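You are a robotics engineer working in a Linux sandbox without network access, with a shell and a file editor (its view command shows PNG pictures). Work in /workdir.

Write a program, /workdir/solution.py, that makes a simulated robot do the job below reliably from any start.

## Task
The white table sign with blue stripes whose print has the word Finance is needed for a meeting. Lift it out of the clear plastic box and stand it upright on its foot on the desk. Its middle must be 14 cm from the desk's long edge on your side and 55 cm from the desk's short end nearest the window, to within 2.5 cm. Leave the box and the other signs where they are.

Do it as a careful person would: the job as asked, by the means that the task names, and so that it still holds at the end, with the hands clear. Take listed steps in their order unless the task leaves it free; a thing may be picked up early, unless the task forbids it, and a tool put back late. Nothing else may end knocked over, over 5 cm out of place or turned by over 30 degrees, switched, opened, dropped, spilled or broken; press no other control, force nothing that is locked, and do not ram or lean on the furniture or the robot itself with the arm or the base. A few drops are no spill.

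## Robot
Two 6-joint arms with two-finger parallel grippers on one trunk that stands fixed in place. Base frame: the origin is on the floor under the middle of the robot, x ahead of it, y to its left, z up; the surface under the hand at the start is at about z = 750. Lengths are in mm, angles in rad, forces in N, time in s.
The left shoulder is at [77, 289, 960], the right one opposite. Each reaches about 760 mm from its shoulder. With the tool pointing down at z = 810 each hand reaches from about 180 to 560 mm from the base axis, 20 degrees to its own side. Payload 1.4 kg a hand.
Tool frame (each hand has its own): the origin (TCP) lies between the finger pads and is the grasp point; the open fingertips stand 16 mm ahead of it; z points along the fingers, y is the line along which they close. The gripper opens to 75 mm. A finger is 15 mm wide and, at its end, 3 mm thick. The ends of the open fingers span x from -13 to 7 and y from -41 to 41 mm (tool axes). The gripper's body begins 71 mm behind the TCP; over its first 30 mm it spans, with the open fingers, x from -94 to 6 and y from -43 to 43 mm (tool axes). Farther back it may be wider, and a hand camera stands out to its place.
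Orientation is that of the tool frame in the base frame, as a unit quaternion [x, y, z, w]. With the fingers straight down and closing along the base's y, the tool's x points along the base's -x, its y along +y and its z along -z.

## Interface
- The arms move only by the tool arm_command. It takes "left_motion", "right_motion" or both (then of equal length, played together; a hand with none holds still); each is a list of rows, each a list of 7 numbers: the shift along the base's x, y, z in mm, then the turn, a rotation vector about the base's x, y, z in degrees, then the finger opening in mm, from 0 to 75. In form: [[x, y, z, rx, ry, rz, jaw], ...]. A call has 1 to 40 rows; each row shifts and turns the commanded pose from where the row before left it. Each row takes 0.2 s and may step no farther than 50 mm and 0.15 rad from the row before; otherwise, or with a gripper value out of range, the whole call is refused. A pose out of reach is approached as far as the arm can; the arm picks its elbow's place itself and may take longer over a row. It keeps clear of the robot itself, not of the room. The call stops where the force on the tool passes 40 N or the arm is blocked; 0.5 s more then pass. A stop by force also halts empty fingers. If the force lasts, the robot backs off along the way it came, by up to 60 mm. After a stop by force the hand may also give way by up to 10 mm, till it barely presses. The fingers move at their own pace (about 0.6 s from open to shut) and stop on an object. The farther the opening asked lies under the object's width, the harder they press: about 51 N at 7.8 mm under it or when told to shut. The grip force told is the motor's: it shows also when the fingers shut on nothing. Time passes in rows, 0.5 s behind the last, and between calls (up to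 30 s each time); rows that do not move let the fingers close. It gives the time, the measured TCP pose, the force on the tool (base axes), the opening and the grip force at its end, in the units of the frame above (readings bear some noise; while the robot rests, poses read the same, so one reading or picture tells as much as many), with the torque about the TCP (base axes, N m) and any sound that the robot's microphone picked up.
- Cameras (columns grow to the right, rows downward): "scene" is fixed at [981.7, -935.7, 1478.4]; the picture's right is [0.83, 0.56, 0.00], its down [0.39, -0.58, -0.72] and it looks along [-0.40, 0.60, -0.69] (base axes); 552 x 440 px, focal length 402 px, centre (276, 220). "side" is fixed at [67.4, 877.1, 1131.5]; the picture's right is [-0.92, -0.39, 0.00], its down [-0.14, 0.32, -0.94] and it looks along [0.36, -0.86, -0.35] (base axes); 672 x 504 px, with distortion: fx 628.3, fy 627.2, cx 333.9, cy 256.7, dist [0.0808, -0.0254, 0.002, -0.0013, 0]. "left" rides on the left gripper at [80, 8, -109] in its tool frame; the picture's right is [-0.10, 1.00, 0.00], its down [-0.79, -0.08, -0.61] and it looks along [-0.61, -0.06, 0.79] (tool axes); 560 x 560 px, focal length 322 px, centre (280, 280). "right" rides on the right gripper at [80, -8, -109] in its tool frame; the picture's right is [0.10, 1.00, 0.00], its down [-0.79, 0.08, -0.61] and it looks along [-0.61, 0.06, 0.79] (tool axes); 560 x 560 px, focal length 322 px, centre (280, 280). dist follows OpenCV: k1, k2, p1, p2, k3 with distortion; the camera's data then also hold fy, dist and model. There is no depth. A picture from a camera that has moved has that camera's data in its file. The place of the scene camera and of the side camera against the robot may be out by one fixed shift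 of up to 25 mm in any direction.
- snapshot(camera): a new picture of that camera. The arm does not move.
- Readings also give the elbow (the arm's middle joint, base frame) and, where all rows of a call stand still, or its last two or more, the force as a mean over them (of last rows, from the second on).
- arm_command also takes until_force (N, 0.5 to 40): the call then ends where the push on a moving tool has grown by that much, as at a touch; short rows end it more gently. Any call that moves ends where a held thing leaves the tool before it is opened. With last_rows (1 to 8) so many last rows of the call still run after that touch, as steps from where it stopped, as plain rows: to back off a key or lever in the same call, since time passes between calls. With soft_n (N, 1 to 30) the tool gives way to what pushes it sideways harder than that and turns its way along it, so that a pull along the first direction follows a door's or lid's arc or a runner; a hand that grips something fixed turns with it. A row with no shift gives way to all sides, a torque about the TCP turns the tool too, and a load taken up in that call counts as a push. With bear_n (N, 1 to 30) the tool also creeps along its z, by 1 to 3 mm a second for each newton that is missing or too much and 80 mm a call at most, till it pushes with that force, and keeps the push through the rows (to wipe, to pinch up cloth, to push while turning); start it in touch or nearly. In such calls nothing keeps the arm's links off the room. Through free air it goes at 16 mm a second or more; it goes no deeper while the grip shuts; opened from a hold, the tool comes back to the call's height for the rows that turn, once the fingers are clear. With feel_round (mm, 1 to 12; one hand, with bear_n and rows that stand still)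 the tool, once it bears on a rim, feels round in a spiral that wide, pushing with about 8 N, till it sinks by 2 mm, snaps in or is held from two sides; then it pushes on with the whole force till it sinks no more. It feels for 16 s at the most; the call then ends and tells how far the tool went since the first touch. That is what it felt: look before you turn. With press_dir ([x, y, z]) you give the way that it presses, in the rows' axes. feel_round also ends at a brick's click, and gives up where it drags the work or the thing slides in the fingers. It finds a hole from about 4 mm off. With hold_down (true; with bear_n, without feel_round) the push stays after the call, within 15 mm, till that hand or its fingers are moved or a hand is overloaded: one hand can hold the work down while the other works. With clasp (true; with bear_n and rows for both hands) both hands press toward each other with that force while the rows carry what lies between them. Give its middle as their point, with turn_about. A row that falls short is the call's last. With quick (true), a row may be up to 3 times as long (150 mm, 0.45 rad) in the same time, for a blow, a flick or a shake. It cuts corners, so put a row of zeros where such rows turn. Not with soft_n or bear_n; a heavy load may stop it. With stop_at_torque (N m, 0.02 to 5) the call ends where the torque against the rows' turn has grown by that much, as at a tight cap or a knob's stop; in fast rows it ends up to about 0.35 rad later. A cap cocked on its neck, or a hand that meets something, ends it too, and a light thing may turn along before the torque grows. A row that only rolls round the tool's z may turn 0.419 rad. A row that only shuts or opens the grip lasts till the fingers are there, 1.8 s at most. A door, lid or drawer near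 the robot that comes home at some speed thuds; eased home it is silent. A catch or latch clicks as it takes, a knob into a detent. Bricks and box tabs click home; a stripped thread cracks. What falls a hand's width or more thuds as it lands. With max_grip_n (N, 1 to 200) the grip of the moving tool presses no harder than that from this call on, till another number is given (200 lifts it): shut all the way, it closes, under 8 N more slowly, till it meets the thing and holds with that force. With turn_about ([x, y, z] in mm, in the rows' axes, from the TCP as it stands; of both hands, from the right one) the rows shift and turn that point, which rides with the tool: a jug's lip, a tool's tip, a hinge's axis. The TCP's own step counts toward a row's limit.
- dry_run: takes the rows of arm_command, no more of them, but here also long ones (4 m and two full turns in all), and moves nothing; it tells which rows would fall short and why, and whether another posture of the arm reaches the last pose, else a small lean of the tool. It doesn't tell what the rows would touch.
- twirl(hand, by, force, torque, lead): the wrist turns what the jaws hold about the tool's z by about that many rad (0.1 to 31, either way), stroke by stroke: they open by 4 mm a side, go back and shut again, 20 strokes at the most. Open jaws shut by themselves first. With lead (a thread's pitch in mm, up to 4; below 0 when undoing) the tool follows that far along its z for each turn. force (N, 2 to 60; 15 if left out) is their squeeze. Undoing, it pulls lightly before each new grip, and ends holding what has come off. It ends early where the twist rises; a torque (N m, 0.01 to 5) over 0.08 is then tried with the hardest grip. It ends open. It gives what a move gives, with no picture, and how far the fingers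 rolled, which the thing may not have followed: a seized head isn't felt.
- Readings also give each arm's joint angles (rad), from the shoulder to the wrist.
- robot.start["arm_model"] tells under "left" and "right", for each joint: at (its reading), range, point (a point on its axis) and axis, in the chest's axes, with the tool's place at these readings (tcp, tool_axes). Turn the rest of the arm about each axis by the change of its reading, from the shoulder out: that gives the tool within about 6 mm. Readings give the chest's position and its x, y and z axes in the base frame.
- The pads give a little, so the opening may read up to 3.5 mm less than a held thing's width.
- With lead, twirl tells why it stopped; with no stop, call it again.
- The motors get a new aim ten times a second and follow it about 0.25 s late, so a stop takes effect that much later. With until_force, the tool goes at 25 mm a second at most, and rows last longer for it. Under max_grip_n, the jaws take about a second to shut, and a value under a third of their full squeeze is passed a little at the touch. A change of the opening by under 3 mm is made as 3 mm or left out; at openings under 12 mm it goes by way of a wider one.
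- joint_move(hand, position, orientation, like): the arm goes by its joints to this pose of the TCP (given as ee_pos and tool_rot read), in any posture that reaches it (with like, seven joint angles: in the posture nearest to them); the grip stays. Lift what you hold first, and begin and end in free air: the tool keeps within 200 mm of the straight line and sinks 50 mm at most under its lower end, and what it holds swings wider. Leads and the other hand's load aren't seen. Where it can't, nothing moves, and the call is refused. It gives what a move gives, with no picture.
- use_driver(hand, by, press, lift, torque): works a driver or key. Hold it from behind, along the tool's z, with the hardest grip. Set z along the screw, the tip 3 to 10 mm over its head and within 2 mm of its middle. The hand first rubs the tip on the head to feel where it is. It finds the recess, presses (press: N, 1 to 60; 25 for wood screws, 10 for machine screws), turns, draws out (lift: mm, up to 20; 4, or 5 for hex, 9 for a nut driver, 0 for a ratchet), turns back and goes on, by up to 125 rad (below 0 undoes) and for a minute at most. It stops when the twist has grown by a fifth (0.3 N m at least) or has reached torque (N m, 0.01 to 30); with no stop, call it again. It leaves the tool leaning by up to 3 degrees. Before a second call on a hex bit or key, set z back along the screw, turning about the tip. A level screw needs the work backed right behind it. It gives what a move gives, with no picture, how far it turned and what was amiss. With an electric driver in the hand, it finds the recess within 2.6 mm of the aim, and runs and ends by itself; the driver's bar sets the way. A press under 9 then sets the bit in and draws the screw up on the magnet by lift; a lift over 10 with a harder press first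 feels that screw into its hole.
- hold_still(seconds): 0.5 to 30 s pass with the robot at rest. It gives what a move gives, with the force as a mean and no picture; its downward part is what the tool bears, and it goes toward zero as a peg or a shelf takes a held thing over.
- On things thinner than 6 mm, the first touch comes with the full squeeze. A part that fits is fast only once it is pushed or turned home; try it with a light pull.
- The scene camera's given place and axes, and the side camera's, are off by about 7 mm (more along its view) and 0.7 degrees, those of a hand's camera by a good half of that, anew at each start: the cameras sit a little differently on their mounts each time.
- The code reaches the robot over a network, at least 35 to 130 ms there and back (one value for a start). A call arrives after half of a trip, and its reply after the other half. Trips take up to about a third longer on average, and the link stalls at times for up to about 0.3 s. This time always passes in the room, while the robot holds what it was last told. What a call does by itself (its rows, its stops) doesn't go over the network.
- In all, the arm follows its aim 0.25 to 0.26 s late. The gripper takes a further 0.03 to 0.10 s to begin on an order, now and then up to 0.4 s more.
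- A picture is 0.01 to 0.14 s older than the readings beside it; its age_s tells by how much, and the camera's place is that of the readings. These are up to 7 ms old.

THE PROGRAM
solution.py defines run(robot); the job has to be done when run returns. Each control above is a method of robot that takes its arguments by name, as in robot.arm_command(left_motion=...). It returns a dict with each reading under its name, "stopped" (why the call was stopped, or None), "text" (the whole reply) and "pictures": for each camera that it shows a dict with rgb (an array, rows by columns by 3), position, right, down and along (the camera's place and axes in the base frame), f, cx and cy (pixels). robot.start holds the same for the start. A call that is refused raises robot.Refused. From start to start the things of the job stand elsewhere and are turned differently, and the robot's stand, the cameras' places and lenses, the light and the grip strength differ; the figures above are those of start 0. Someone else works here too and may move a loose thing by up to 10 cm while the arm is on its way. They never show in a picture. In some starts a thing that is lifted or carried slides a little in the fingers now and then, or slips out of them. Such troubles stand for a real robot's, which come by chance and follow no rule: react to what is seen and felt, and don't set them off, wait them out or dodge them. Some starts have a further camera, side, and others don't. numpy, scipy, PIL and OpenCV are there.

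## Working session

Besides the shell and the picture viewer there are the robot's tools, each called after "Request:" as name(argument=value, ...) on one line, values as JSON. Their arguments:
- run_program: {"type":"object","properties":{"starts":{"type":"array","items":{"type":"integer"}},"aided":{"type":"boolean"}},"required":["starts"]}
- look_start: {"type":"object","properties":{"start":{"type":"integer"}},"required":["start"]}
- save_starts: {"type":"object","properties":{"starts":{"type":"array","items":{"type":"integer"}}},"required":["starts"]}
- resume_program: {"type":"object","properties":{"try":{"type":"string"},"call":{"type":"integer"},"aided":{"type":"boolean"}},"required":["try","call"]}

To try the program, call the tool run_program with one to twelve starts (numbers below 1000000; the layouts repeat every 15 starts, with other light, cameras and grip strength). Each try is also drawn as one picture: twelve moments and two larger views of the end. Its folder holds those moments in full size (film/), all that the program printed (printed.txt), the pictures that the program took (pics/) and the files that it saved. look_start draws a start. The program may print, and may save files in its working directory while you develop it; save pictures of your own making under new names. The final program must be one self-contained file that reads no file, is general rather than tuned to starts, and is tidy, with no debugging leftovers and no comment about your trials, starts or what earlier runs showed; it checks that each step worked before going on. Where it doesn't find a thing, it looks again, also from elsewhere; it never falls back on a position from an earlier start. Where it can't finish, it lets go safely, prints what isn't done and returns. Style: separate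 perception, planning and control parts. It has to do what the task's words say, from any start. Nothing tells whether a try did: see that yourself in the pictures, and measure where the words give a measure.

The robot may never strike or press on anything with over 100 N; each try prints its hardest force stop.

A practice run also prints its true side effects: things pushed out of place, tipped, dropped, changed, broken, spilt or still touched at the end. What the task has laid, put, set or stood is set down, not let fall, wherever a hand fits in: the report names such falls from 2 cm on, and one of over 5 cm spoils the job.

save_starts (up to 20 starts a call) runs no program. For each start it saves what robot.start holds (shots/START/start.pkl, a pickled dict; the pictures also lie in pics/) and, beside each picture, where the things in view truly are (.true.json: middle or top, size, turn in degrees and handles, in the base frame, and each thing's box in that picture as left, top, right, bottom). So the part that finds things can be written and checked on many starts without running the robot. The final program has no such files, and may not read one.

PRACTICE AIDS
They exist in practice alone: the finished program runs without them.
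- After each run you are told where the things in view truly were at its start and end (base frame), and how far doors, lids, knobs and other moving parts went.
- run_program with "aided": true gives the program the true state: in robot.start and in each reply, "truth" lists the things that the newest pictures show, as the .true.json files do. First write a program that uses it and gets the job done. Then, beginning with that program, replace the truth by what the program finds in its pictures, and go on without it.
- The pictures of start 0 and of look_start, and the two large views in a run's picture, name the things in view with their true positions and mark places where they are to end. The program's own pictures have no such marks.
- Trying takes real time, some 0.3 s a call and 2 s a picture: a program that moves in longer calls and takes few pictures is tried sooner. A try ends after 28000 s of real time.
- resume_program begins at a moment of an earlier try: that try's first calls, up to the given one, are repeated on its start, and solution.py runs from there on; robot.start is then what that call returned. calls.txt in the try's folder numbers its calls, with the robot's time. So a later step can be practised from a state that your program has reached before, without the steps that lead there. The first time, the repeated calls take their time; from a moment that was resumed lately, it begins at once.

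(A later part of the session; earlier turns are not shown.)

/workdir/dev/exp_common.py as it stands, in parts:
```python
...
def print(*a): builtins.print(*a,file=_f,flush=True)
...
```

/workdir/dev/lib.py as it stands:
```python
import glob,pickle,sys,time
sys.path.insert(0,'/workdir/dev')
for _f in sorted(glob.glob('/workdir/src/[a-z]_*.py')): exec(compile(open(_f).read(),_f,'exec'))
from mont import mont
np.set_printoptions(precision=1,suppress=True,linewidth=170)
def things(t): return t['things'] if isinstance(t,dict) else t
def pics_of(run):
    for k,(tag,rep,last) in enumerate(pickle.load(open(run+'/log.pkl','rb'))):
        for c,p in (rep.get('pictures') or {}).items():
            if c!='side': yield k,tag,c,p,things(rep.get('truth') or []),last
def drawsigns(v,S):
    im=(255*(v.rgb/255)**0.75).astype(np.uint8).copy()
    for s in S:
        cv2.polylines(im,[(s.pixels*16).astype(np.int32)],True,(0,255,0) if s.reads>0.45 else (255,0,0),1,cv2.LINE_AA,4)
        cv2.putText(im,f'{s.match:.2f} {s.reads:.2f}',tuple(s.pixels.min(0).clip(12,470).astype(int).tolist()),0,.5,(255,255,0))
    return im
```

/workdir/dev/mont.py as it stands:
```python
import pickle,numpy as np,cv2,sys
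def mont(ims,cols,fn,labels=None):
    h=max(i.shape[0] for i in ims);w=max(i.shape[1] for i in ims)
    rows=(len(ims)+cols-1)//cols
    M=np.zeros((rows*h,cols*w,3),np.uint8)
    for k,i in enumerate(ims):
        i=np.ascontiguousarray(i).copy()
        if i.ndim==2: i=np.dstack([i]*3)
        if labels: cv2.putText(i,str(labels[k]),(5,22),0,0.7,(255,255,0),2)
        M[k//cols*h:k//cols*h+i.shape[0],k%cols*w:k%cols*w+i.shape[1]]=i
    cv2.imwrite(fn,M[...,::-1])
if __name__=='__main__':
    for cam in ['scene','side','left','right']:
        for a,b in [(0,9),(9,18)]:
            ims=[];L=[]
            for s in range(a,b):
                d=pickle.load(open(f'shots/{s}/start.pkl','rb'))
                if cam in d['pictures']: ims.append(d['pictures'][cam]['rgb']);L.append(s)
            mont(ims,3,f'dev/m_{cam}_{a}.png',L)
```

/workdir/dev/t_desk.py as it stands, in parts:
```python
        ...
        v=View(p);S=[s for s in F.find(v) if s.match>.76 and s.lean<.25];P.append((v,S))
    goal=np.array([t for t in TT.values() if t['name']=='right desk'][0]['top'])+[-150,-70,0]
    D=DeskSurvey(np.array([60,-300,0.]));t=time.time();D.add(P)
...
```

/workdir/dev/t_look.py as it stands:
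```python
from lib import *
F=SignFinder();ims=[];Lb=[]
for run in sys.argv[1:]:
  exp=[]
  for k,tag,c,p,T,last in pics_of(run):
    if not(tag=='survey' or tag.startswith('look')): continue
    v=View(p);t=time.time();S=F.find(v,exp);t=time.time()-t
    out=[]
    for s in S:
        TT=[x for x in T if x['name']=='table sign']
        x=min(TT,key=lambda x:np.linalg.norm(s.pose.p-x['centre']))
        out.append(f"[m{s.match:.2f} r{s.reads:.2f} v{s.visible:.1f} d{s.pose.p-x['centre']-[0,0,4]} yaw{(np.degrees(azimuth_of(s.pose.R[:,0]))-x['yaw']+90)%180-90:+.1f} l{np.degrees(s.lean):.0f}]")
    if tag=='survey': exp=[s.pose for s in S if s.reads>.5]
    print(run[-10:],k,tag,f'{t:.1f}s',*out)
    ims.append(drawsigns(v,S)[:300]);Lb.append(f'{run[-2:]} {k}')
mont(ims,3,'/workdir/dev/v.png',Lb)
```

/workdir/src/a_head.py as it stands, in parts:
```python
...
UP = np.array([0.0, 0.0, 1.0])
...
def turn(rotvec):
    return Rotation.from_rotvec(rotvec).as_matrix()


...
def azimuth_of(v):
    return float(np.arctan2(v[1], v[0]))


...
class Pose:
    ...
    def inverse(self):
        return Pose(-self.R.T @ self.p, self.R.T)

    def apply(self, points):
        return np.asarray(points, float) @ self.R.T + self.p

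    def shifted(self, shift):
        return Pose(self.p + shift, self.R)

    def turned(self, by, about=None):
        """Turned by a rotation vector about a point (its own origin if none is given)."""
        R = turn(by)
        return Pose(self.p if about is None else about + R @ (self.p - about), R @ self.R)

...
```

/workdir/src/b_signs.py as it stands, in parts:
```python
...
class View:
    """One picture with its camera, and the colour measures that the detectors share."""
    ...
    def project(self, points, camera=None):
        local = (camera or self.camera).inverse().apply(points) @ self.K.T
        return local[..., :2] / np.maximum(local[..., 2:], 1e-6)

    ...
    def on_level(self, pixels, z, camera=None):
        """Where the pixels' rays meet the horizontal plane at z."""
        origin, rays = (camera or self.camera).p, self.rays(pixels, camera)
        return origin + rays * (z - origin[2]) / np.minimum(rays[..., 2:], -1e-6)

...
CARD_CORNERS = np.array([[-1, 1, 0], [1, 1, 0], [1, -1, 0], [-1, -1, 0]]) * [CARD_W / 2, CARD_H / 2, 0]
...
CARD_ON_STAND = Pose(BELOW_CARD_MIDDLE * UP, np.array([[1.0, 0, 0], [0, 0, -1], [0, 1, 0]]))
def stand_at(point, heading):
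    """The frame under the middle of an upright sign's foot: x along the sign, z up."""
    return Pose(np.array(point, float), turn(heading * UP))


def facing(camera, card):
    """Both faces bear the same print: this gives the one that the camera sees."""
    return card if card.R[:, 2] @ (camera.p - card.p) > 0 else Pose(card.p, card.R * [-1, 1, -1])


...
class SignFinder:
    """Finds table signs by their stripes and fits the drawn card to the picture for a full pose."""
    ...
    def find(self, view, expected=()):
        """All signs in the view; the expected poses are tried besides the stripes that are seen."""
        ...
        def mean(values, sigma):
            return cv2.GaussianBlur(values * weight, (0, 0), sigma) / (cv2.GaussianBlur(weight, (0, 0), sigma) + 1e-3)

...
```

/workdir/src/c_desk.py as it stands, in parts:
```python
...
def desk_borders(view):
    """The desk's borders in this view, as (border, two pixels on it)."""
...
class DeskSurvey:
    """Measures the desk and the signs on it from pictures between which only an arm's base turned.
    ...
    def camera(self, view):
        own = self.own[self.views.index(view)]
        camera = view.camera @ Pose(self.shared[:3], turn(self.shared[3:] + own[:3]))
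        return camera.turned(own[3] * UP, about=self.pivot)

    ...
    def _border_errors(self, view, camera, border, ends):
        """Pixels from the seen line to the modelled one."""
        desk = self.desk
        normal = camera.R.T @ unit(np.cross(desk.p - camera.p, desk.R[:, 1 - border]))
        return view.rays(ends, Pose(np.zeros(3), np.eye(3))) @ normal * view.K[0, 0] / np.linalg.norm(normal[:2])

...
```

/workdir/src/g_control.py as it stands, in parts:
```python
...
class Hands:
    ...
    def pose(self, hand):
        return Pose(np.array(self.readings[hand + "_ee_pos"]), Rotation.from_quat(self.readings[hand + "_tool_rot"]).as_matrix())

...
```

```bash
cd /workdir/dev && grep -c REACH ../runs/009*/dbg.txt; python3 t_desk.py ../runs/009* | grep -v '^   [0-9]' | cut -c1-150
```

```text
../runs/009_start1/dbg.txt:0
../runs/009_start2/dbg.txt:0
../runs/009_start3/dbg.txt:0
../runs/009_start4/dbg.txt:0
../runs/009_start6/dbg.txt:0
../runs/009_start9/dbg.txt:0
../runs/009_start1 0.6s True goal err [-14.2  -5.6   0. ] yaw -1.28 shared [  5.3   0.4 -19. ] [ 3.6 -1.7  5.7]
  S 0 0 [600.0, 650.0, 804.0] rel err [ -1.1 423. ] [-0.4 -1.2 -0.1 -0.5  0.4  1.1  0.1  0.1]
  S 0 1 [396.0, -403.0, 804.0] rel err [323.6 199.6] [-0.2 -0.2 -0.7  0.1  0.5  0.6  0.5 -0.1]
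  S 1 2 [520.0, 238.0, 808.0] rel err [43.6 40.5] [ 0.3 -4.5  0.2  4.6 -0.2  6.  -0.3 -0. ]
  S 2 1 [396.0, -403.0, 804.0] rel err [323.6 199.6] [-0.8  0.5 -1.1 -0.4  1.  -0.3  1.1 -0.2]
../runs/009_start2 0.8s True goal err [-30.2  -6.1   0. ] yaw -1.12 shared [  3.8  -3.7 -27.3] [ 5.6 -0.8  3.6]
  S 0 0 [349.0, -421.0, 804.0] rel err [326.2 192. ] [-0.3 -0.3  0.6  0.2 -0.5  0.9 -1.2  0.7]
  S 0 1 [650.0, 700.0, 804.0] rel err [22.7 63.2] [ 0.5  0.3 -0.1 -1.7 -0.4 -0.  -0.   1.4]
  S 1 2 [473.0, 219.0, 808.0] rel err [61.7 35.2] [-0.7 -4.7 -0.9 14.2  1.  14.   0.9  0.3]
  S 2 0 [349.0, -421.0, 804.0] rel err [326.2 192. ] [-1.5 -0.5  0.2 -0.9  0.4  0.2 -1.   0.9]
  S 3 0 [349.0, -421.0, 804.0] rel err [326.2 192. ] [ 2.8 -3.9 -3.8 -0.  -2.7  0.7  1.6 -0.9]
../runs/009_start3 0.3s True goal err [-9.8  1.2  0. ] yaw 0.27 shared [ 0.9 -3.8 -7.4] [0.5 0.3 0.6]
  S 0 0 [600.0, 700.0, 804.0] rel err [-15.8 374. ] [ 0.1 -0.7  0.2 -0.4 -0.1  0.7 -0.2  0.2]
  S 0 1 [396.0, -315.0, 804.0] rel err [318.2 193.7] [ 0.3 -0.4 -0.   0.1 -0.4  0.4 -0.2 -0. ]
  S 2 1 [396.0, -315.0, 804.0] rel err [318.2 193.7] [ 0.  -0.  -0.4 -0.4  0.2  0.   0.4  0.3]
../runs/009_start4 1.3s True goal err [-17.1   8.9   0. ] yaw -1.47 shared [  8.6 -27.4 -16.7] [-3.2 -1.1 -1.3]
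  S 0 0 [700.0, 600.0, 804.0] rel err [-12.9 336.9] [-0.3 -0.2 -0.4 -0.6  0.4  0.2  0.5  0.4]
  S 0 1 [496.0, -399.0, 804.0] rel err [327.8 166. ] [-1.1  0.1  0.  -0.2  0.7  0.6 -0.5  0.5]
  S 1 2 [620.0, 242.0, 808.0] rel err [17.7 -9.8] [ 0.2 -1.  -0.2  2.6 -0.   2.5  0.  -0.4]
  S 2 1 [496.0, -399.0, 804.0] rel err [327.8 166. ] [-1.4 -0.   0.1  0.6  0.4  0.5 -0.8 -0.7]
  S 3 1 [496.0, -399.0, 804.0] rel err [327.8 166. ] [ 0.9  1.2 -4.2 -3.  -0.2 -3.9  4.6 -1.4]
../runs/009_start6 0.7s True goal err [-17.9  27.5   0. ] yaw 6.42 shared [ 23.8 -19.7   2.4] [-1.8  1.  -2.3]
  S 0 0 [600.0, 600.0, 804.0] rel err [-17.3 360.1] [-0.4  0.3 -0.6 -0.5  0.4 -0.2  0.6  0.4]
  S 0 1 [396.0, -429.0, 804.0] rel err [314.5 193.9] [-0.7 -0.4 -0.3  0.8  0.4  0.   0.4 -1.6]
  S 1 2 [396.0, -429.0, 804.0] rel err [-177.9 -173. ] [  8.6   4.9  -1.8  12.3 -16.5  -7.6  -2.9  -2.5]
  S 1 3 [396.0, -429.0, 804.0] rel err [693.   83.6] [-3.7 -1.5 -1.5 -8.8  3.7 -0.8  5.8 10.2]
  S 2 1 [396.0, -429.0, 804.0] rel err [314.5 193.9] [-0.5  2.6 -1.5  0.1  0.9 -0.8  2.1 -0.1]
../runs/009_start9 0.9s True goal err [-2.1  7.8  0. ] yaw 1.22 shared [-3.8  2.5  6.8] [-2.7  3.6 -0.4]
  S 0 0 [520.0, 338.0, 808.0] rel err [ 71.6 762.1] [ 0.6 -1.3  1.  -0.3 -0.6  1.2 -1.1  0. ]
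  S 0 1 [396.0, -303.0, 804.0] rel err [317.9 190.9] [ 0.3 -0.2 -0.2  0.3 -0.1 -0.1  0.5 -0.6]
  S 2 1 [396.0, -303.0, 804.0] rel err [317.9 190.9] [-0.3  0.5 -0.2 -0.1  0.2 -0.1  0.3  0.4]
```

View /workdir/dev/v.png

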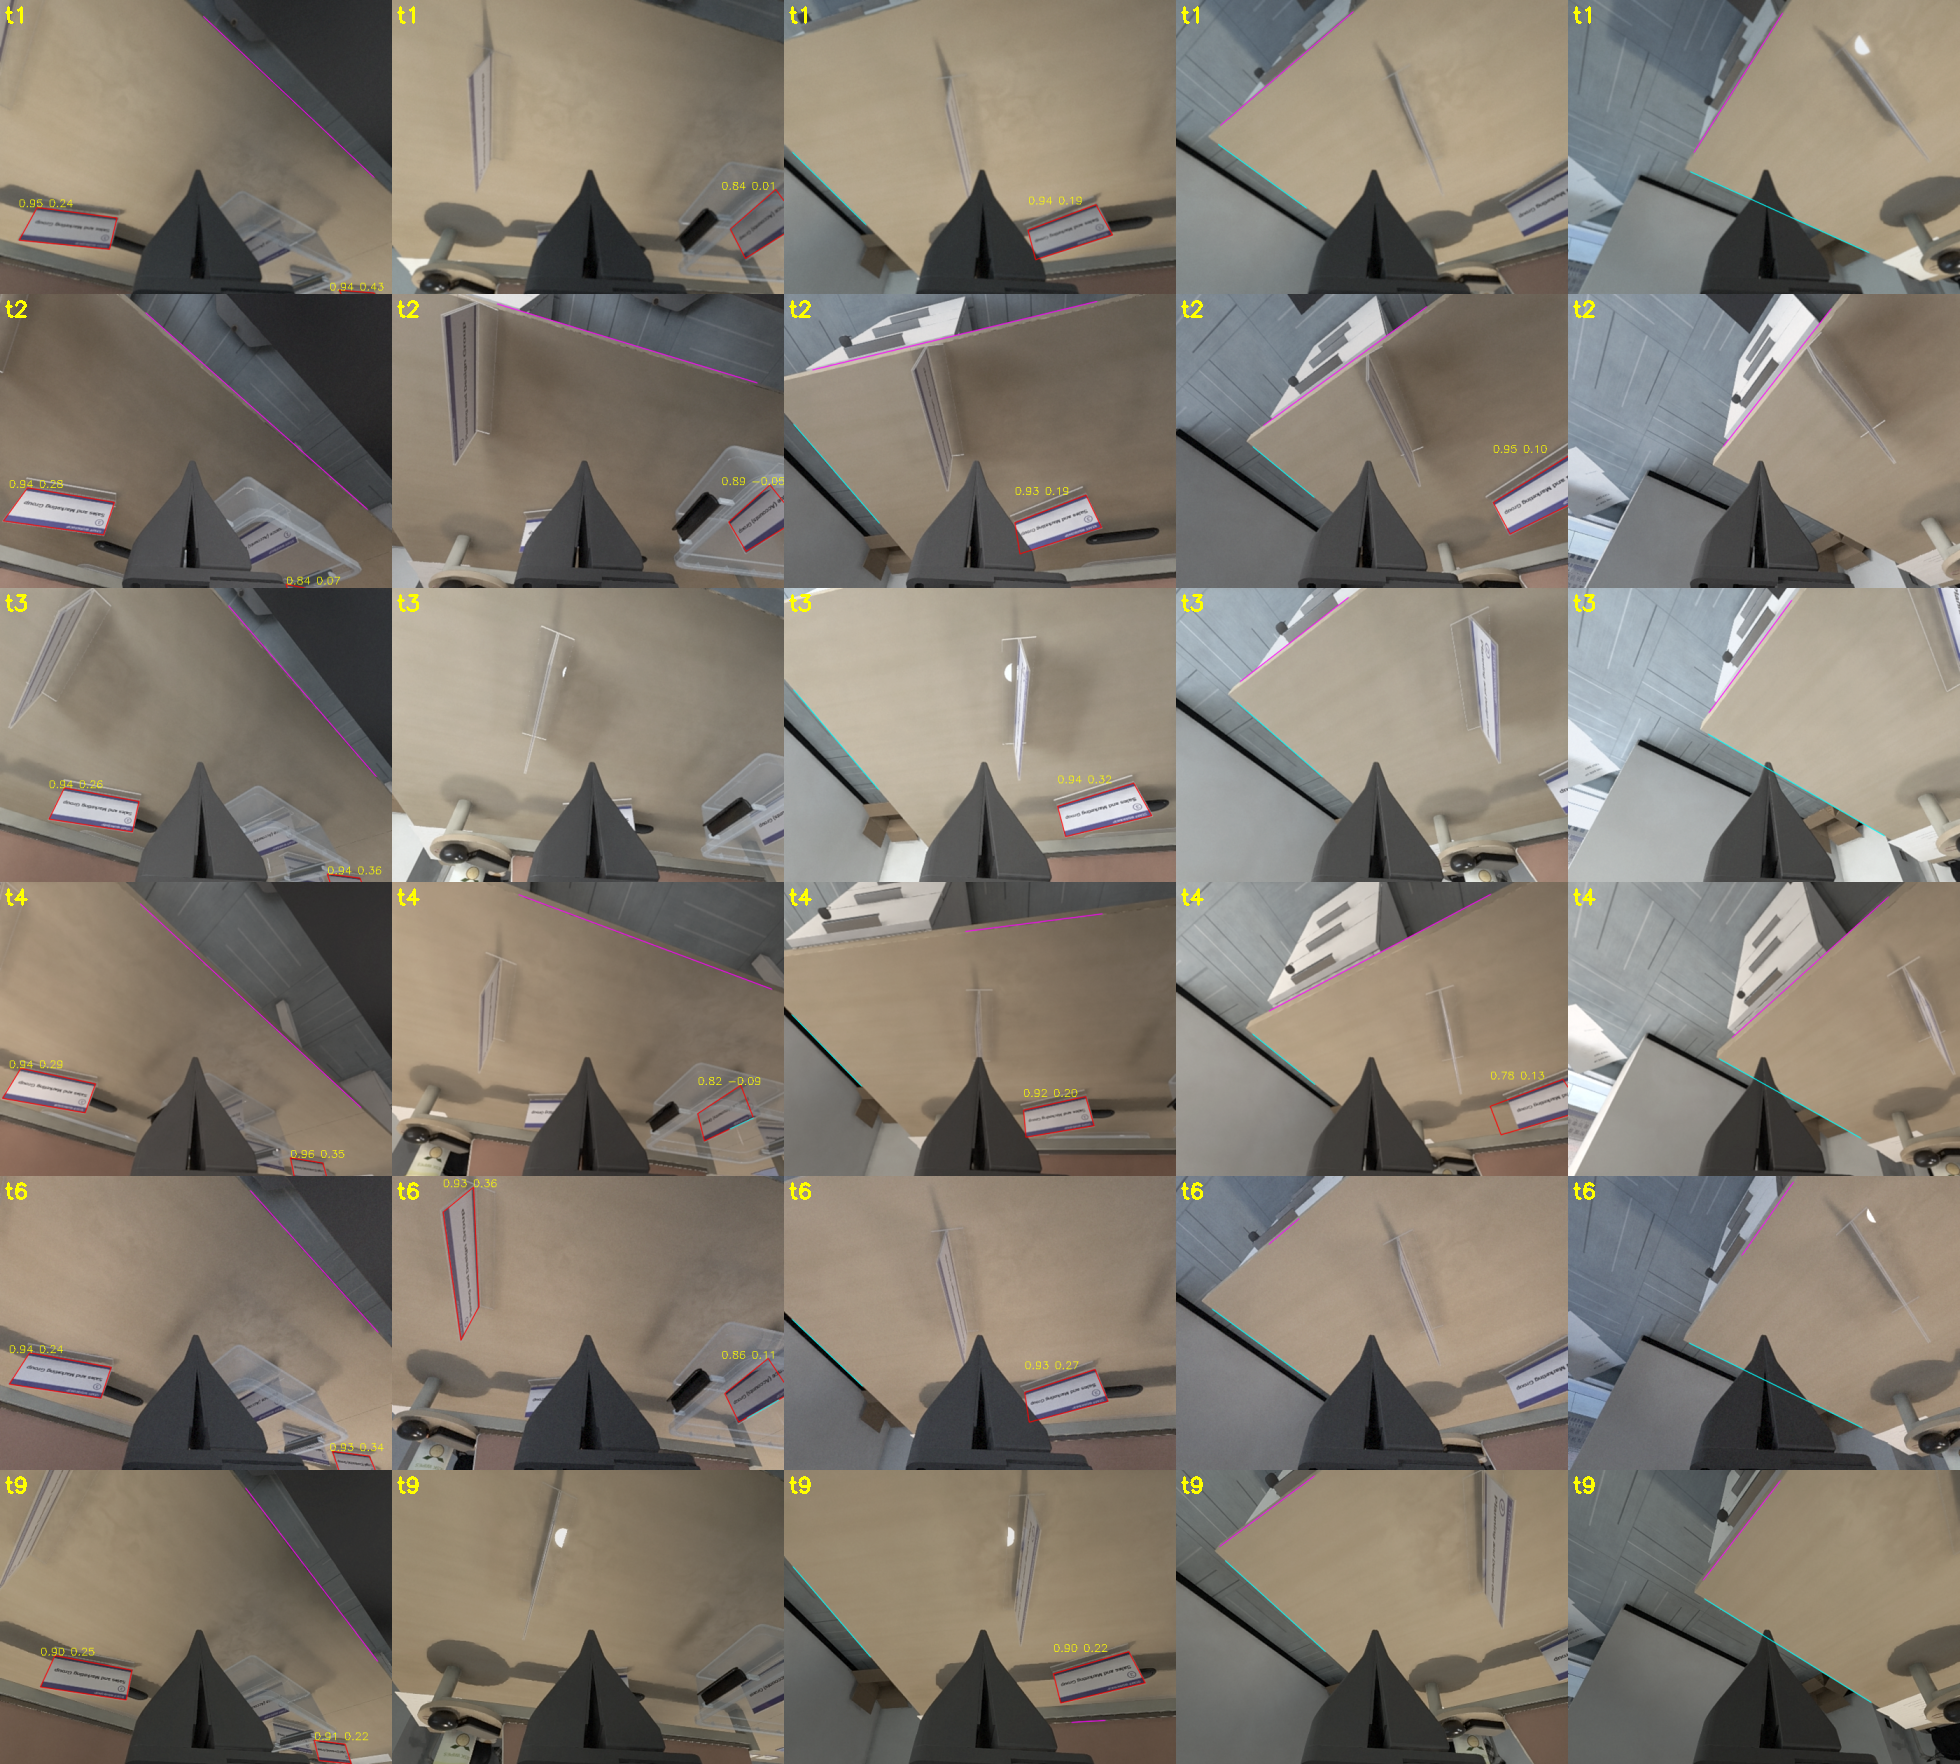

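```bash
cd /workdir/dev && cat > t_cal.py <<'E'
from lib import *
import os
F=SignFinder()
def load(run):
    P=[];TT={}
    for k,tag,c,p,T,last in pics_of(run):
        for t in T: TT[(t['name'],tuple(t.get('centre',t.get('top',[0]))))]=t
        if c!='right' or tag!='sweep': continue
        v=View(p);S=[s for s in F.find(v) if s.match>.76 and s.lean<.25 and s.visible>.9];P.append((v,S))
    goal=np.array([t for t in TT.values() if t['name']=='right desk'][0]['top'])+[-150,-70,0]
    box=np.array([t for t in TT.values() if 'storage' in t['name']][0]['centre'])
    return P,goal,box
for run in sys.argv[1:]:
    P,goal,box=load(run)
    true=[stand_at([box[0]+192,box[1]-451,750],np.radians(-67)),stand_at([box[0]-123,box[1]-643,750],np.radians(174))]
    D=DeskSurvey(np.array([60,-300,0.]));D.views=[v for v,_ in P];D.corner=np.array([goal[0]-140,goal[1]-550,0.])
    B=[(v,b,e) for v,_ in P for b,e in desk_borders(v) if abs(v.on_level(e,750)[:,b].mean()-D.corner[b])<90]
    S=[(s,t) for v,ss in P for s in ss for t in true if np.linalg.norm(s.pose.p[:2]-t.p[:2])<100]
    def f(x,out=False):
        D.shared=x[:6];D.own=x[9:].reshape(-1,4);E=[]
        for v,b,e in B: E.append(D._border_errors(v,D.camera(v),b,e)/.7)
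        for s,t in S:
            c=D.camera(s.view);E.append((s.view.project(facing(c,t@CARD_ON_STAND).apply(CARD_CORNERS*[1+x[6]/100,1+x[7]/100,1]),c)-s.pixels).ravel())
        if out: return E
        return np.concatenate(E+[x[:6]/D.SHARED_SPREAD/3,(D.own/D.OWN_SPREAD).ravel(),x[6:9]/10])
    x=least_squares(f,np.zeros(9+4*len(P)),x_scale='jac').x
    print(run[-10:],'shared',x[:3],np.degrees(x[3:6]),'world shift',np.mean([D.camera(v).p-v.camera.p for v in D.views],0),'card%',x[6:8],'own max',np.degrees(np.abs(D.own).max(0)).round(2).tolist(),'maxres',[round(float(np.abs(e).max()),1) for e in f(x,True)])
E
python3 t_cal.py ../runs/008* ../runs/009*
```

```text
008_start0 shared [ 2.8  9.7 -3.8] [2.8 1.2 2.4] world shift [3.  2.  9.8] card% [-0.5  0.4] own max [0.28, 0.27, 0.3, 0.32] maxres [1.5, 1.6, 0.5, 0.6, 0.6, 1.2, 1.4, 1.5, 1.3]
009_start1 shared [ 5.9 11.4 -4. ] [ 4.1 -0.6  5.1] world shift [ 4.5  4.8 11.2] card% [-1.1 -1. ] own max [0.36, 0.53, 0.67, 0.87] maxres [5.0, 0.4, 1.3, 0.4, 1.9, 1.9, 2.7, 1.1]
009_start2 shared [ 5.6 25.1  3.6] [6.8 0.2 3.1] world shift [16.9  3.2 17.2] card% [-0.6  1.4] own max [0.56, 0.75, 1.08, 1.19] maxres [5.6, 0.3, 1.6, 4.0, 1.3, 2.6, 2.9, 2.9, 2.1]
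009_start3 shared [-0.3 -0.   0.6] [0.5 0.3 0.9] world shift [ 0.5 -0.4 -0.4] card% [-0.7  0.4] own max [0.11, 0.24, 0.4, 0.22] maxres [2.4, 0.5, 0.5, 0.5, 1.0, 1.5, 0.9, 0.4]
009_start4 shared [-1.2  0.1 -9.7] [-2.1  1.3 -1.4] world shift [-6.5 -0.1  6.2] card% [-0.6  0.9] own max [0.26, 0.09, 0.18, 0.13] maxres [0.6, 0.1, 1.1, 1.1, 0.9, 0.2, 0.2, 0.5, 0.9]
009_start6 shared [2.3 6.7 5.9] [ 0.4 -1.8  1.7] world shift [8.  1.1 1.6] card% [-0.4 -0.4] own max [0.25, 0.3, 0.33, 0.48] maxres [1.5, 0.1, 0.3, 0.6, 0.5, 1.6, 1.4, 0.7, 0.5]
009_start9 shared [-7.5  1.   1.6] [-3.1  2.8  0.3] world shift [ 0.8 -6.5 -0. ] card% [-0. -0.] own max [0.04, 0.05, 0.03, 0.18] maxres [0.1, 0.2, 0.3, 0.1, 0.3, 0.2]
```

```bash
cd /workdir/dev && python3 - <<'E'
s=open('t_cal.py').read()
s=s.replace("D.shared=x[:6];D.own=x[9:].reshape(-1,4);E=[]","D.shared=x[:6];D.own=x[9:].reshape(-1,4)+[0,0,0,x[8]];E=[]")
s=s.replace("(D.own/D.OWN_SPREAD).ravel()","(x[9:].reshape(-1,4)/D.OWN_SPREAD).ravel()")
s=s.replace("'own max',np.degrees(np.abs(D.own).max(0))","'yaw',np.degrees(x[8]).round(1),'tcp',(lambda v:(D.camera(v)@v.camera.inverse()).apply(tcp)-tcp)(D.views[2]),'own max',np.degrees(np.abs(x[9:].reshape(-1,4)).max(0))")
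s=s.replace("    def f(x,out","    tcp=np.array([last['right_ee_pos'] for k,tag,c,p,T,last in pics_of(run) if tag=='sweep'][2])\n    def f(x,out")
s=s.replace("'world shift',np.mean([D.camera(v).p-v.camera.p for v in D.views],0),","")
open('t_cal.py','w').write(s)
E
python3 t_cal.py ../runs/008* ../runs/009*; grep -h sweep ../runs/009_start2/dbg.txt | grep -v snap | cut -c1-120; python3 -c "
from lib import *
for k,tag,c,p,T,last in pics_of('../runs/009_start2'):
    if tag=='sweep': print(np.degrees(last['right_joint angles']).round(2).tolist(),p.get('age_s'),p['f'])"
```

```text
008_start0 shared [-8.9  7.7 -5.1] [ 2.8 -3.1  6.2] card% [-0.5  0.3] yaw 5.7 tcp [-0.7  6.3  4.5] own max [0.26, 0.28, 0.32, 0.33] maxres [1.6, 1.5, 0.5, 0.5, 0.6, 1.2, 1.3, 1.5, 1.2]
009_start1 shared [ 8.8 11.6 -3.9] [4.1 0.4 4.2] card% [-1.1 -1. ] yaw -1.4 tcp [-2.   4.5  4. ] own max [0.35, 0.53, 0.67, 0.86] maxres [4.9, 0.4, 1.3, 0.4, 1.9, 2.0, 2.7, 1.1]
009_start2 shared [-30.4  18.4  -2.6] [  6.7 -11.5  13.7] card% [-0.6  1.4] yaw 15.8 tcp [8.1 5.8 4.6] own max [0.56, 0.7, 1.04, 1.2] maxres [5.8, 0.0, 1.6, 3.9, 1.3, 2.5, 2.5, 2.8, 2.0]
009_start3 shared [2.4 0.3 0.8] [0.4 1.3 0. ] card% [-0.7  0.4] yaw -1.3 tcp [-0.2  0.  -1.1] own max [0.1, 0.24, 0.4, 0.22] maxres [2.4, 0.5, 0.5, 0.5, 1.0, 1.5, 0.9, 0.4]
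009_start4 shared [ 4.7  0.7 -9. ] [-2.2  3.8 -3.3] card% [-0.6  0.9] yaw -3.1 tcp [-4.6  2.5  9.3] own max [0.26, 0.09, 0.18, 0.13] maxres [0.5, 0.1, 1.1, 1.1, 0.9, 0.3, 0.1, 0.5, 0.9]
009_start6 shared [4.4 7.  6. ] [ 0.4 -1.1  1.1] card% [-0.4 -0.4] yaw -1.0 tcp [ 7.6 -3.1  0.8] own max [0.25, 0.3, 0.33, 0.48] maxres [1.5, 0.1, 0.3, 0.6, 0.5, 1.6, 1.4, 0.7, 0.5]
009_start9 shared [-5.4  1.7  1.7] [-3.1  3.8 -0.4] card% [-0. -0.] yaw -1.2 tcp [ 6.  -1.8  6. ] own max [0.05, 0.05, 0.03, 0.17] maxres [0.1, 0.2, 0.3, 0.1, 0.3, 0.2]
  5 sweep r t 5.6 n 6 d [ 36.8 -88.7   0. ] at [ 275.2 -262.2 1040.4] F [-0.2, 1.0, -0.3] w 0.0   | S [473. 219. 808.] y
  7 sweep r t 7.5 n 6 d [ -4.2 -94.4   0. ] at [ 273.2 -353.7 1040.6] F [-2.2, 1.7, -2.4] w 0.0   | S [473. 219. 808.] y
  9 sweep r t 9.2 n 5 d [-33.1 -72.4   0. ] at [ 242.7 -429.  1041. ] F [0.7, 0.3, -0.5] w 0.0   | S [473. 219. 808.] y0
 11 sweep r t 11.2 n 5 d [-54.5 -54.3   0. ] at [ 186.1 -485.2 1041.4] F [1.3, -0.5, 1.1] w 0.0   | S [473. 219. 808.] y
[35.12, -12.09, 0.0, 100.32, 78.21, 90.01, 0.17] 0.049 322.1
[9.91, -12.61, 0.0, 101.01, 78.32, 89.61, -0.92] 0.019 322.1
[-14.5, -12.32, 0.0, 100.78, 78.21, 89.5, 0.11] 0.036 322.1
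[-35.41, -11.57, 0.0, 100.21, 77.92, 89.73, 0.11] 0.043 322.1
[-55.92, -11.97, 0.0, 100.32, 77.69, 89.61, -0.8] 0.036 322.1
```

```bash
cd /workdir/dev && cat > t_cal2.py <<'E'
exec(open('t_cal.py').read().split('for run in sys.argv')[0])
for run in sys.argv[1:]:
    P,goal,box=load(run)
    true=[stand_at([box[0]+192,box[1]-451,750],np.radians(-67)),stand_at([box[0]-123,box[1]-643,750],np.radians(174))]
    D=DeskSurvey(np.array([60,-300,0.]));D.views=[v for v,_ in P];D.corner=np.array([goal[0]-140,goal[1]-550,0.])
    B=[(v,b,e) for v,_ in P for b,e in desk_borders(v) if abs(v.on_level(e,750)[:,b].mean()-D.corner[b])<90]
    S=[(s,t) for v,ss in P for s in ss for t in true if np.linalg.norm(s.pose.p[:2]-t.p[:2])<100]
    out=[]
    for name,sp in dict(none=[0]*9,f=[.05]+[0]*8,k1=[0,.1]+[0]*7,tilt=[0,0,.03,.03,0,0,0,0,0],base=[0,0,0,0,20,20,0,0,0],gain=[0]*6+[.05,0,0],c=[0]*7+[10,10]).items():
        def f(x,out=False):
            D.shared=x[:6];D.own=x[15:].reshape(-1,4);E=[];m=x[6:15]*sp
            def cam(v):
                c=D.camera(v);c=c.turned(m[6]*azimuth_of(c.p-D.pivot)*UP,about=D.pivot)
                return c.turned([m[2],m[3],0],about=np.array([60,-300,920.])).shifted([m[4],m[5],0])
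            def und(p): d=(p-279.5-m[7:9])/322; return 279.5+322*d*(1+m[0]+m[1]*(d*d).sum(1,keepdims=True))
            for v,b,e in B: E.append(D._border_errors(v,cam(v),b,und(e))/.7)
            for s,t in S:
                c=cam(s.view);E.append((s.view.project(facing(c,t@CARD_ON_STAND).apply(CARD_CORNERS),c)-und(s.pixels)).ravel())
            if out: return E
            return np.concatenate(E+[x[:6]/D.SHARED_SPREAD/3,(D.own/D.OWN_SPREAD).ravel(),x[6:15]])
        r=least_squares(f,np.zeros(15+4*len(P)),x_scale='jac')
        m=r.x[6:15]*sp
        out.append(f'{name} {2*r.cost:.0f} {np.round(m[m!=0],3).tolist()}')
    print(run[-10:],*out,sep=' | ')
E
python3 t_cal2.py ../runs/008* ../runs/009*
```

```text
008_start0 | none 51 [] | f 42 [0.024] | k1 43 [0.023] | tilt 22 [-0.007, -0.035] | base 8 [12.738, 0.376] | gain 47 [-0.009] | c 39 [0.535, 7.431]
009_start1 | none 138 [] | f 82 [0.052] | k1 107 [0.058] | tilt 69 [-0.019, -0.05] | base 19 [18.285, -6.577] | gain 123 [-0.022] | c 71 [0.745, 16.192]
009_start2 | none 276 [] | f 153 [0.089] | k1 276 [0.001] | tilt 131 [-0.03, -0.079] | base 18 [34.213, 1.461] | gain 256 [-0.025] | c 135 [1.798, 23.601]
009_start3 | none 35 [] | f 20 [0.024] | k1 27 [0.036] | tilt 9 [-0.009, -0.031] | base 6 [9.939, -1.267] | gain 35 [-0.006] | c 21 [0.421, 7.686]
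009_start4 | none 15 [] | f 15 [0.001] | k1 15 [0.004] | tilt 14 [-0.004, -0.006] | base 14 [2.618, 0.934] | gain 15 [0.0] | c 15 [1.502, 0.476]
009_start6 | none 35 [] | f 31 [0.01] | k1 32 [0.013] | tilt 14 [0.002, -0.019] | base 10 [10.88, 3.128] | gain 29 [-0.013] | c 26 [-1.674, 6.101]
009_start9 | none 1 [] | f 1 [-0.002] | k1 1 [0.007] | tilt 1 [-0.007, -0.0] | base 1 [-0.967, -1.17] | gain 1 [0.003] | c 1 [-0.398, -0.448]
```

```bash
cd /workdir/dev && cat > t_cal3.py <<'E'
exec(open('t_cal.py').read().split('for run in sys.argv')[0])
for run in sys.argv[1:]:
    P,goal,box=load(run)
    true=[stand_at([box[0]+192,box[1]-451,750],np.radians(-67)),stand_at([box[0]-123,box[1]-643,750],np.radians(174))]
    D=DeskSurvey(np.array([60,-300,0.]));D.corner=np.array([goal[0]-140,goal[1]-550,0.])
    tcps=[np.array(last['right_ee_pos']) for k,tag,c,p,T,last in pics_of(run) if tag=='sweep']
    print(run[-10:])
    for (v,ss),tcp in zip(P,tcps):
        B=[(b,e) for b,e in desk_borders(v) if abs(v.on_level(e,750)[:,b].mean()-D.corner[b])<90]
        S=[(s,t) for s in ss for t in true if np.linalg.norm(s.pose.p[:2]-t.p[:2])<100]
        if len(B)+len(S)<2: continue
        def f(x):
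            c=v.camera.turned(x[3:],about=tcp).shifted(x[:3])
            return np.concatenate([D._border_errors(v,c,b,e)/.5 for b,e in B]+[(v.project(facing(c,t@CARD_ON_STAND).apply(CARD_CORNERS),c)-s.pixels).ravel()/.7 for s,t in S]+[x[:3]/10,x[3:]/.2])
        r=least_squares(f,np.zeros(6),x_scale='jac');x=r.x;az=azimuth_of(tcp-D.pivot);Rz=turn(-az*UP)
        print(f'   az{np.degrees(az):4.0f} b{len(B)} s{len(S)} cost{2*r.cost:3.0f} world',x[:3],np.degrees(x[3:]),' link',Rz@x[:3],np.degrees(Rz@x[3:]))
E
python3 t_cal3.py ../runs/008* ../runs/009*[1234]
```

```text
008_start0
   az  20 b1 s1 cost  8 world [-4.9 -1.7 -0.9] [ 1.2  2.9 -0.7]  link [-5.2  0.1 -0.9] [ 2.1  2.3 -0.7]
   az -10 b2 s1 cost  4 world [-3.3  7.1  1.8] [ 2.6  2.  -0.7]  link [-4.4  6.5  1.8] [ 2.2  2.5 -0.7]
   az -40 b2 s0 cost  0 world [ 2.7 -0.   0.7] [ 4.8  0.5 -0.4]  link [2.1 1.7 0.7] [ 3.4  3.4 -0.4]
009_start1
   az  35 b1 s1 cost 14 world [ -4.2 -12.3  -1.8] [-0.3  4.5 -3.9]  link [-10.5  -7.7  -1.8] [ 2.3  3.9 -3.9]
   az -14 b1 s1 cost  7 world [-10.1  -8.2   0.1] [ 4.5  2.7 -2.9]  link [ -7.8 -10.5   0.1] [ 3.7  3.7 -2.9]
   az -35 b2 s0 cost  0 world [2.9 0.2 0.1] [ 5.5  1.4 -3.5]  link [2.3 1.8 0.1] [ 3.7  4.3 -3.5]
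   az -55 b2 s0 cost  1 world [ 5.5 -0.1  1.1] [ 6.7 -1.  -3.1]  link [3.2 4.5 1.1] [ 4.6  4.9 -3.1]
009_start2
   az  35 b1 s1 cost  6 world [  5.2 -10.3  -2.6] [-2.8  5.7 -2. ]  link [ -1.7 -11.4  -2.6] [ 1.   6.3 -2. ]
   az -14 b2 s1 cost  8 world [ 4.3 16.6 -0.4] [ 2.3  5.4 -2.1]  link [ 0.2 17.1 -0.4] [ 0.9  5.8 -2.1]
   az -35 b2 s0 cost  1 world [ 5.9 -0.4  1.6] [ 7.1  3.2 -1.5]  link [5.1 3.1 1.6] [ 3.9  6.7 -1.5]
009_start3
   az  35 b1 s1 cost  1 world [ 0.5 -3.6 -2.5] [-0.4  0.5 -0.2]  link [-1.6 -3.2 -2.5] [-0.1  0.7 -0.2]
   az -15 b1 s1 cost  1 world [-3.2 -1.3 -0.7] [ 0.9  0.2 -0.3]  link [-2.7 -2.1 -0.7] [ 0.8  0.4 -0.3]
   az -35 b2 s0 cost  0 world [-0.3  0.1 -0.1] [ 1.3 -0.3 -0.4]  link [-0.3 -0.  -0.1] [ 1.2  0.5 -0.4]
   az -55 b2 s0 cost  0 world [ 0.2  0.1 -0.1] [ 1.6 -1.  -0.3]  link [-0.   0.2 -0.1] [ 1.7  0.8 -0.3]
009_start4
   az  35 b1 s1 cost  4 world [-4.8  1.5  1.6] [ 0.7 -2.5  1.7]  link [-3.1  4.   1.6] [-0.8 -2.5  1.7]
   az -15 b2 s0 cost  0 world [-3.5  0.4 -1.7] [-1.3 -2.2  1.9]  link [-3.5 -0.5 -1.7] [-0.7 -2.4  1.9]
   az -35 b2 s0 cost  0 world [ 3.5 -0.6  2. ] [-1.6 -1.6  1.7]  link [3.2 1.5 2. ] [-0.4 -2.2  1.7]
   az -54 b2 s0 cost  0 world [ 2.4 -0.6  1.8] [-1.8 -1.2  1.8]  link [1.9 1.6 1.8] [-0.1 -2.1  1.8]
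```

```bash
cd /workdir/dev && cat > t_cal2.py <<'E'
exec(open('t_cal.py').read().split('for run in sys.argv')[0])
for run in sys.argv[1:]:
    P,goal,box=load(run)
    true=[stand_at([box[0]+192,box[1]-451,750],np.radians(-67)),stand_at([box[0]-123,box[1]-643,750],np.radians(174))]
    D=DeskSurvey(np.array([60,-300,0.]));D.views=[v for v,_ in P];D.corner=np.array([goal[0]-140,goal[1]-550,0.])
    tcps=[np.array(last['right_ee_pos']) for k,tag,c,p,T,last in pics_of(run) if tag=='sweep']
    B=[(v,b,e) for v,_ in P for b,e in desk_borders(v) if abs(v.on_level(e,750)[:,b].mean()-D.corner[b])<90]
    S=[(s,t) for v,ss in P for s in ss for t in true if np.linalg.norm(s.pose.p[:2]-t.p[:2])<100]
    out=[]
    for name,sp in dict(base=[20,20]+[0]*8,tiltTCP=[0,0,.05,.05]+[0]*6,lin=[0]*4+[.05]*3+[0]*3,lean=[0]*4+[.05]+[0]*5,edge=[0]*7+[20,0,0],both=[0]*7+[20,20,0]).items():
        def f(x,out=False):
            D.shared=x[:6];D.own=x[16:].reshape(-1,4);E=[];m=x[6:16]*sp;D.corner=np.array([goal[0]-140+m[7],goal[1]-550+m[8],0.])
            def cam(v):
                c=D.camera(v);tcp=tcps[D.views.index(v)];az=azimuth_of(tcp-D.pivot)
                return c.turned(np.array([m[2],m[3],0])+turn(az*UP)@m[4:7]*az,about=tcp).shifted([m[0],m[1],0])
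            for v,b,e in B: E.append(D._border_errors(v,cam(v),b,e)/.7)
            for s,t in S:
                c=cam(s.view);E.append((s.view.project(facing(c,t@CARD_ON_STAND).apply(CARD_CORNERS),c)-s.pixels).ravel())
            if out: return [(cam(v)@v.camera.inverse()).apply(t)-t for v,t in zip(D.views,tcps)]
            return np.concatenate(E+[x[:6]/D.SHARED_SPREAD/3,(D.own/D.OWN_SPREAD).ravel(),x[6:16]])
        r=least_squares(f,np.zeros(16+4*len(P)),x_scale='jac')
        m=r.x[6:16]*sp; T=f(r.x,True)
        out.append(f'{name} {2*r.cost:.0f} {np.round(m[m!=0],3).tolist()}'+(f' {T[0].round()}{T[-1].round()}' if name in('base','lean') else ''))
    print(run[-10:],*out,sep=' | ')
E
python3 t_cal2.py ../runs/008* ../runs/009*[12346]
```

```text
008_start0 | base 8 [12.738, 0.376] [-1. -9.  2.][11. 17.  1.] | tiltTCP 14 [-0.003, -0.027] | lin 13 [-0.021, -0.002, -0.002] | lean 14 [-0.021] [-5.  0.  0.][4. 5. 0.] | edge 38 [-3.27] | both 36 [-3.38, -2.538]
009_start1 | base 19 [18.285, -6.577] [ -3. -16.   1.][10. 15.  1.] | tiltTCP 37 [-0.023, -0.045] | lin 45 [-0.041, 0.014, -0.003] | lean 58 [-0.037] [-2. -2.  5.][2. 3. 6.] | edge 63 [-13.959] | both 49 [-14.724, -9.699]
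009_start2 | base 18 [34.213, 1.461] [  5. -12.  -0.][21. 30. -0.] | tiltTCP 104 [-0.022, -0.062] | lin 102 [-0.052, 0.015, 0.008] | lean 115 [-0.055] [ 2.  2. -1.][ 6. -1.  0.] | edge 112 [-17.198] | both 76 [-20.127, -13.261]
009_start3 | base 6 [9.939, -1.267] [ 1. -7. -1.][ 3.  7. -1.] | tiltTCP 3 [-0.009, -0.026] | lin 5 [-0.023, 0.005, 0.003] | lean 6 [-0.023] [ 1. -1. -1.][-1. -1. -0.] | edge 15 [-7.131] | both 12 [-7.408, -4.577]
009_start4 | base 14 [2.618, 0.934] [-5. -2.  9.][-1.  8.  9.] | tiltTCP 14 [-0.003, -0.004] | lin 14 [-0.004, 0.001, 0.004] | lean 14 [-0.004] [-5. -1.  9.][-1.  5.  9.] | edge 13 [-4.1] | both 12 [-4.91, 3.109]
009_start6 | base 10 [10.88, 3.128] [10. -1.  2.][7. 5. 2.] | tiltTCP 11 [0.003, -0.019] | lin 11 [-0.018, -0.006, -0.008] | lean 15 [-0.017] [ 8.  2. -0.][ 4. -6. -1.] | edge 32 [-1.63] | both 17 [-2.588, -9.557]
```

```bash
cd /workdir/dev && python3 t_look.py ../runs/009* | cut -c1-200
```

```text
009_start1 3 survey 0.1s [m0.95 r0.81 v0.9 d[ 8.9 21.4 -1.6] yaw+3.3 l2] [m0.57 r-0.07 v0.7 d[ 42.8 -20.1  31.5] yaw+2.7 l111]
009_start1 14 look 0.4s [m0.96 r0.81 v1.0 d[8.2 8.3 5. ] yaw+3.5 l1] [m0.64 r0.24 v1.0 d[  43.4  -12.6 -119.6] yaw+4.7 l4] [m0.58 r0.16 v1.0 d[  56.7 -127.9  -79.4] yaw+3.8 l111]
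009_start1 16 look2 0.3s [m0.92 r0.79 v1.0 d[11.9  0.2  8.7] yaw+3.6 l4] [m0.76 r0.27 v1.0 d[ 73.6 435.2   2. ] yaw-72.0 l2]
009_start2 3 survey 0.1s [m0.96 r0.77 v1.0 d[ 1.5 11.3 -2.7] yaw-5.0 l4]
009_start2 14 look 0.1s [m0.96 r0.78 v1.0 d[9.1 2.9 4.7] yaw-4.9 l4] [m0.55 r-0.04 v0.9 d[45.2 75.8  4.1] yaw-21.6 l15]
009_start2 16 look2 0.2s [m0.91 r0.79 v1.0 d[ 0.7 -2.6  3.2] yaw-5.1 l2] [m0.91 r0.36 v1.0 d[217.4 461.3  15.1] yaw-81.4 l2] [m0.95 r0.30 v0.8 d[219.7 792.9  19.9] yaw-71.5 l1]
009_start3 3 survey 0.1s
009_start4 3 survey 0.2s [m0.90 r0.65 v1.0 d[-5.4  1.4 -7. ] yaw+0.5 l2] [m0.94 r0.30 v1.0 d[  5.  -17.4  -4.3] yaw+1.6 l2]
009_start4 14 look 0.1s [m0.97 r0.77 v1.0 d[-5.9  4.7 -3. ] yaw+0.6 l2]
009_start4 16 look2 0.2s [m0.93 r0.77 v1.0 d[-9.7  6.2 -4.3] yaw+0.4 l1] [m0.61 r0.06 v0.9 d[ 61.1 374.3  -4.1] yaw-81.3 l3]
009_start6 3 survey 0.2s [m0.94 r0.76 v0.9 d[ 4.6 14.8 -6.2] yaw+0.9 l2] [m0.63 r0.01 v1.0 d[109.7 -56.6 -47.1] yaw+3.4 l18] [m0.54 r0.04 v1.0 d[  51.5 -132.6  -84.4] yaw-7.0 l98]
009_start6 14 look 0.2s [m0.96 r0.80 v1.0 d[ 4.   8.9 -0.6] yaw+1.0 l1]
009_start6 16 look2 0.4s [m0.96 r0.73 v0.4 d[ 35.7 712.2  -4.2] yaw-62.4 l2] [m0.86 r0.06 v1.0 d[ 7.7  4.2 -8.4] yaw+0.5 l3] [m0.80 r0.23 v0.8 d[ 77.  396.6  -5.8] yaw-75.6 l2]
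009_start9 3 survey 0.1s [m0.84 r0.09 v0.9 d[ 67.1 -62.   -3.7] yaw-10.3 l10] [m0.57 r0.22 v0.7 d[  72.2 -261.6   -8.9] yaw-9.7 l102]
```

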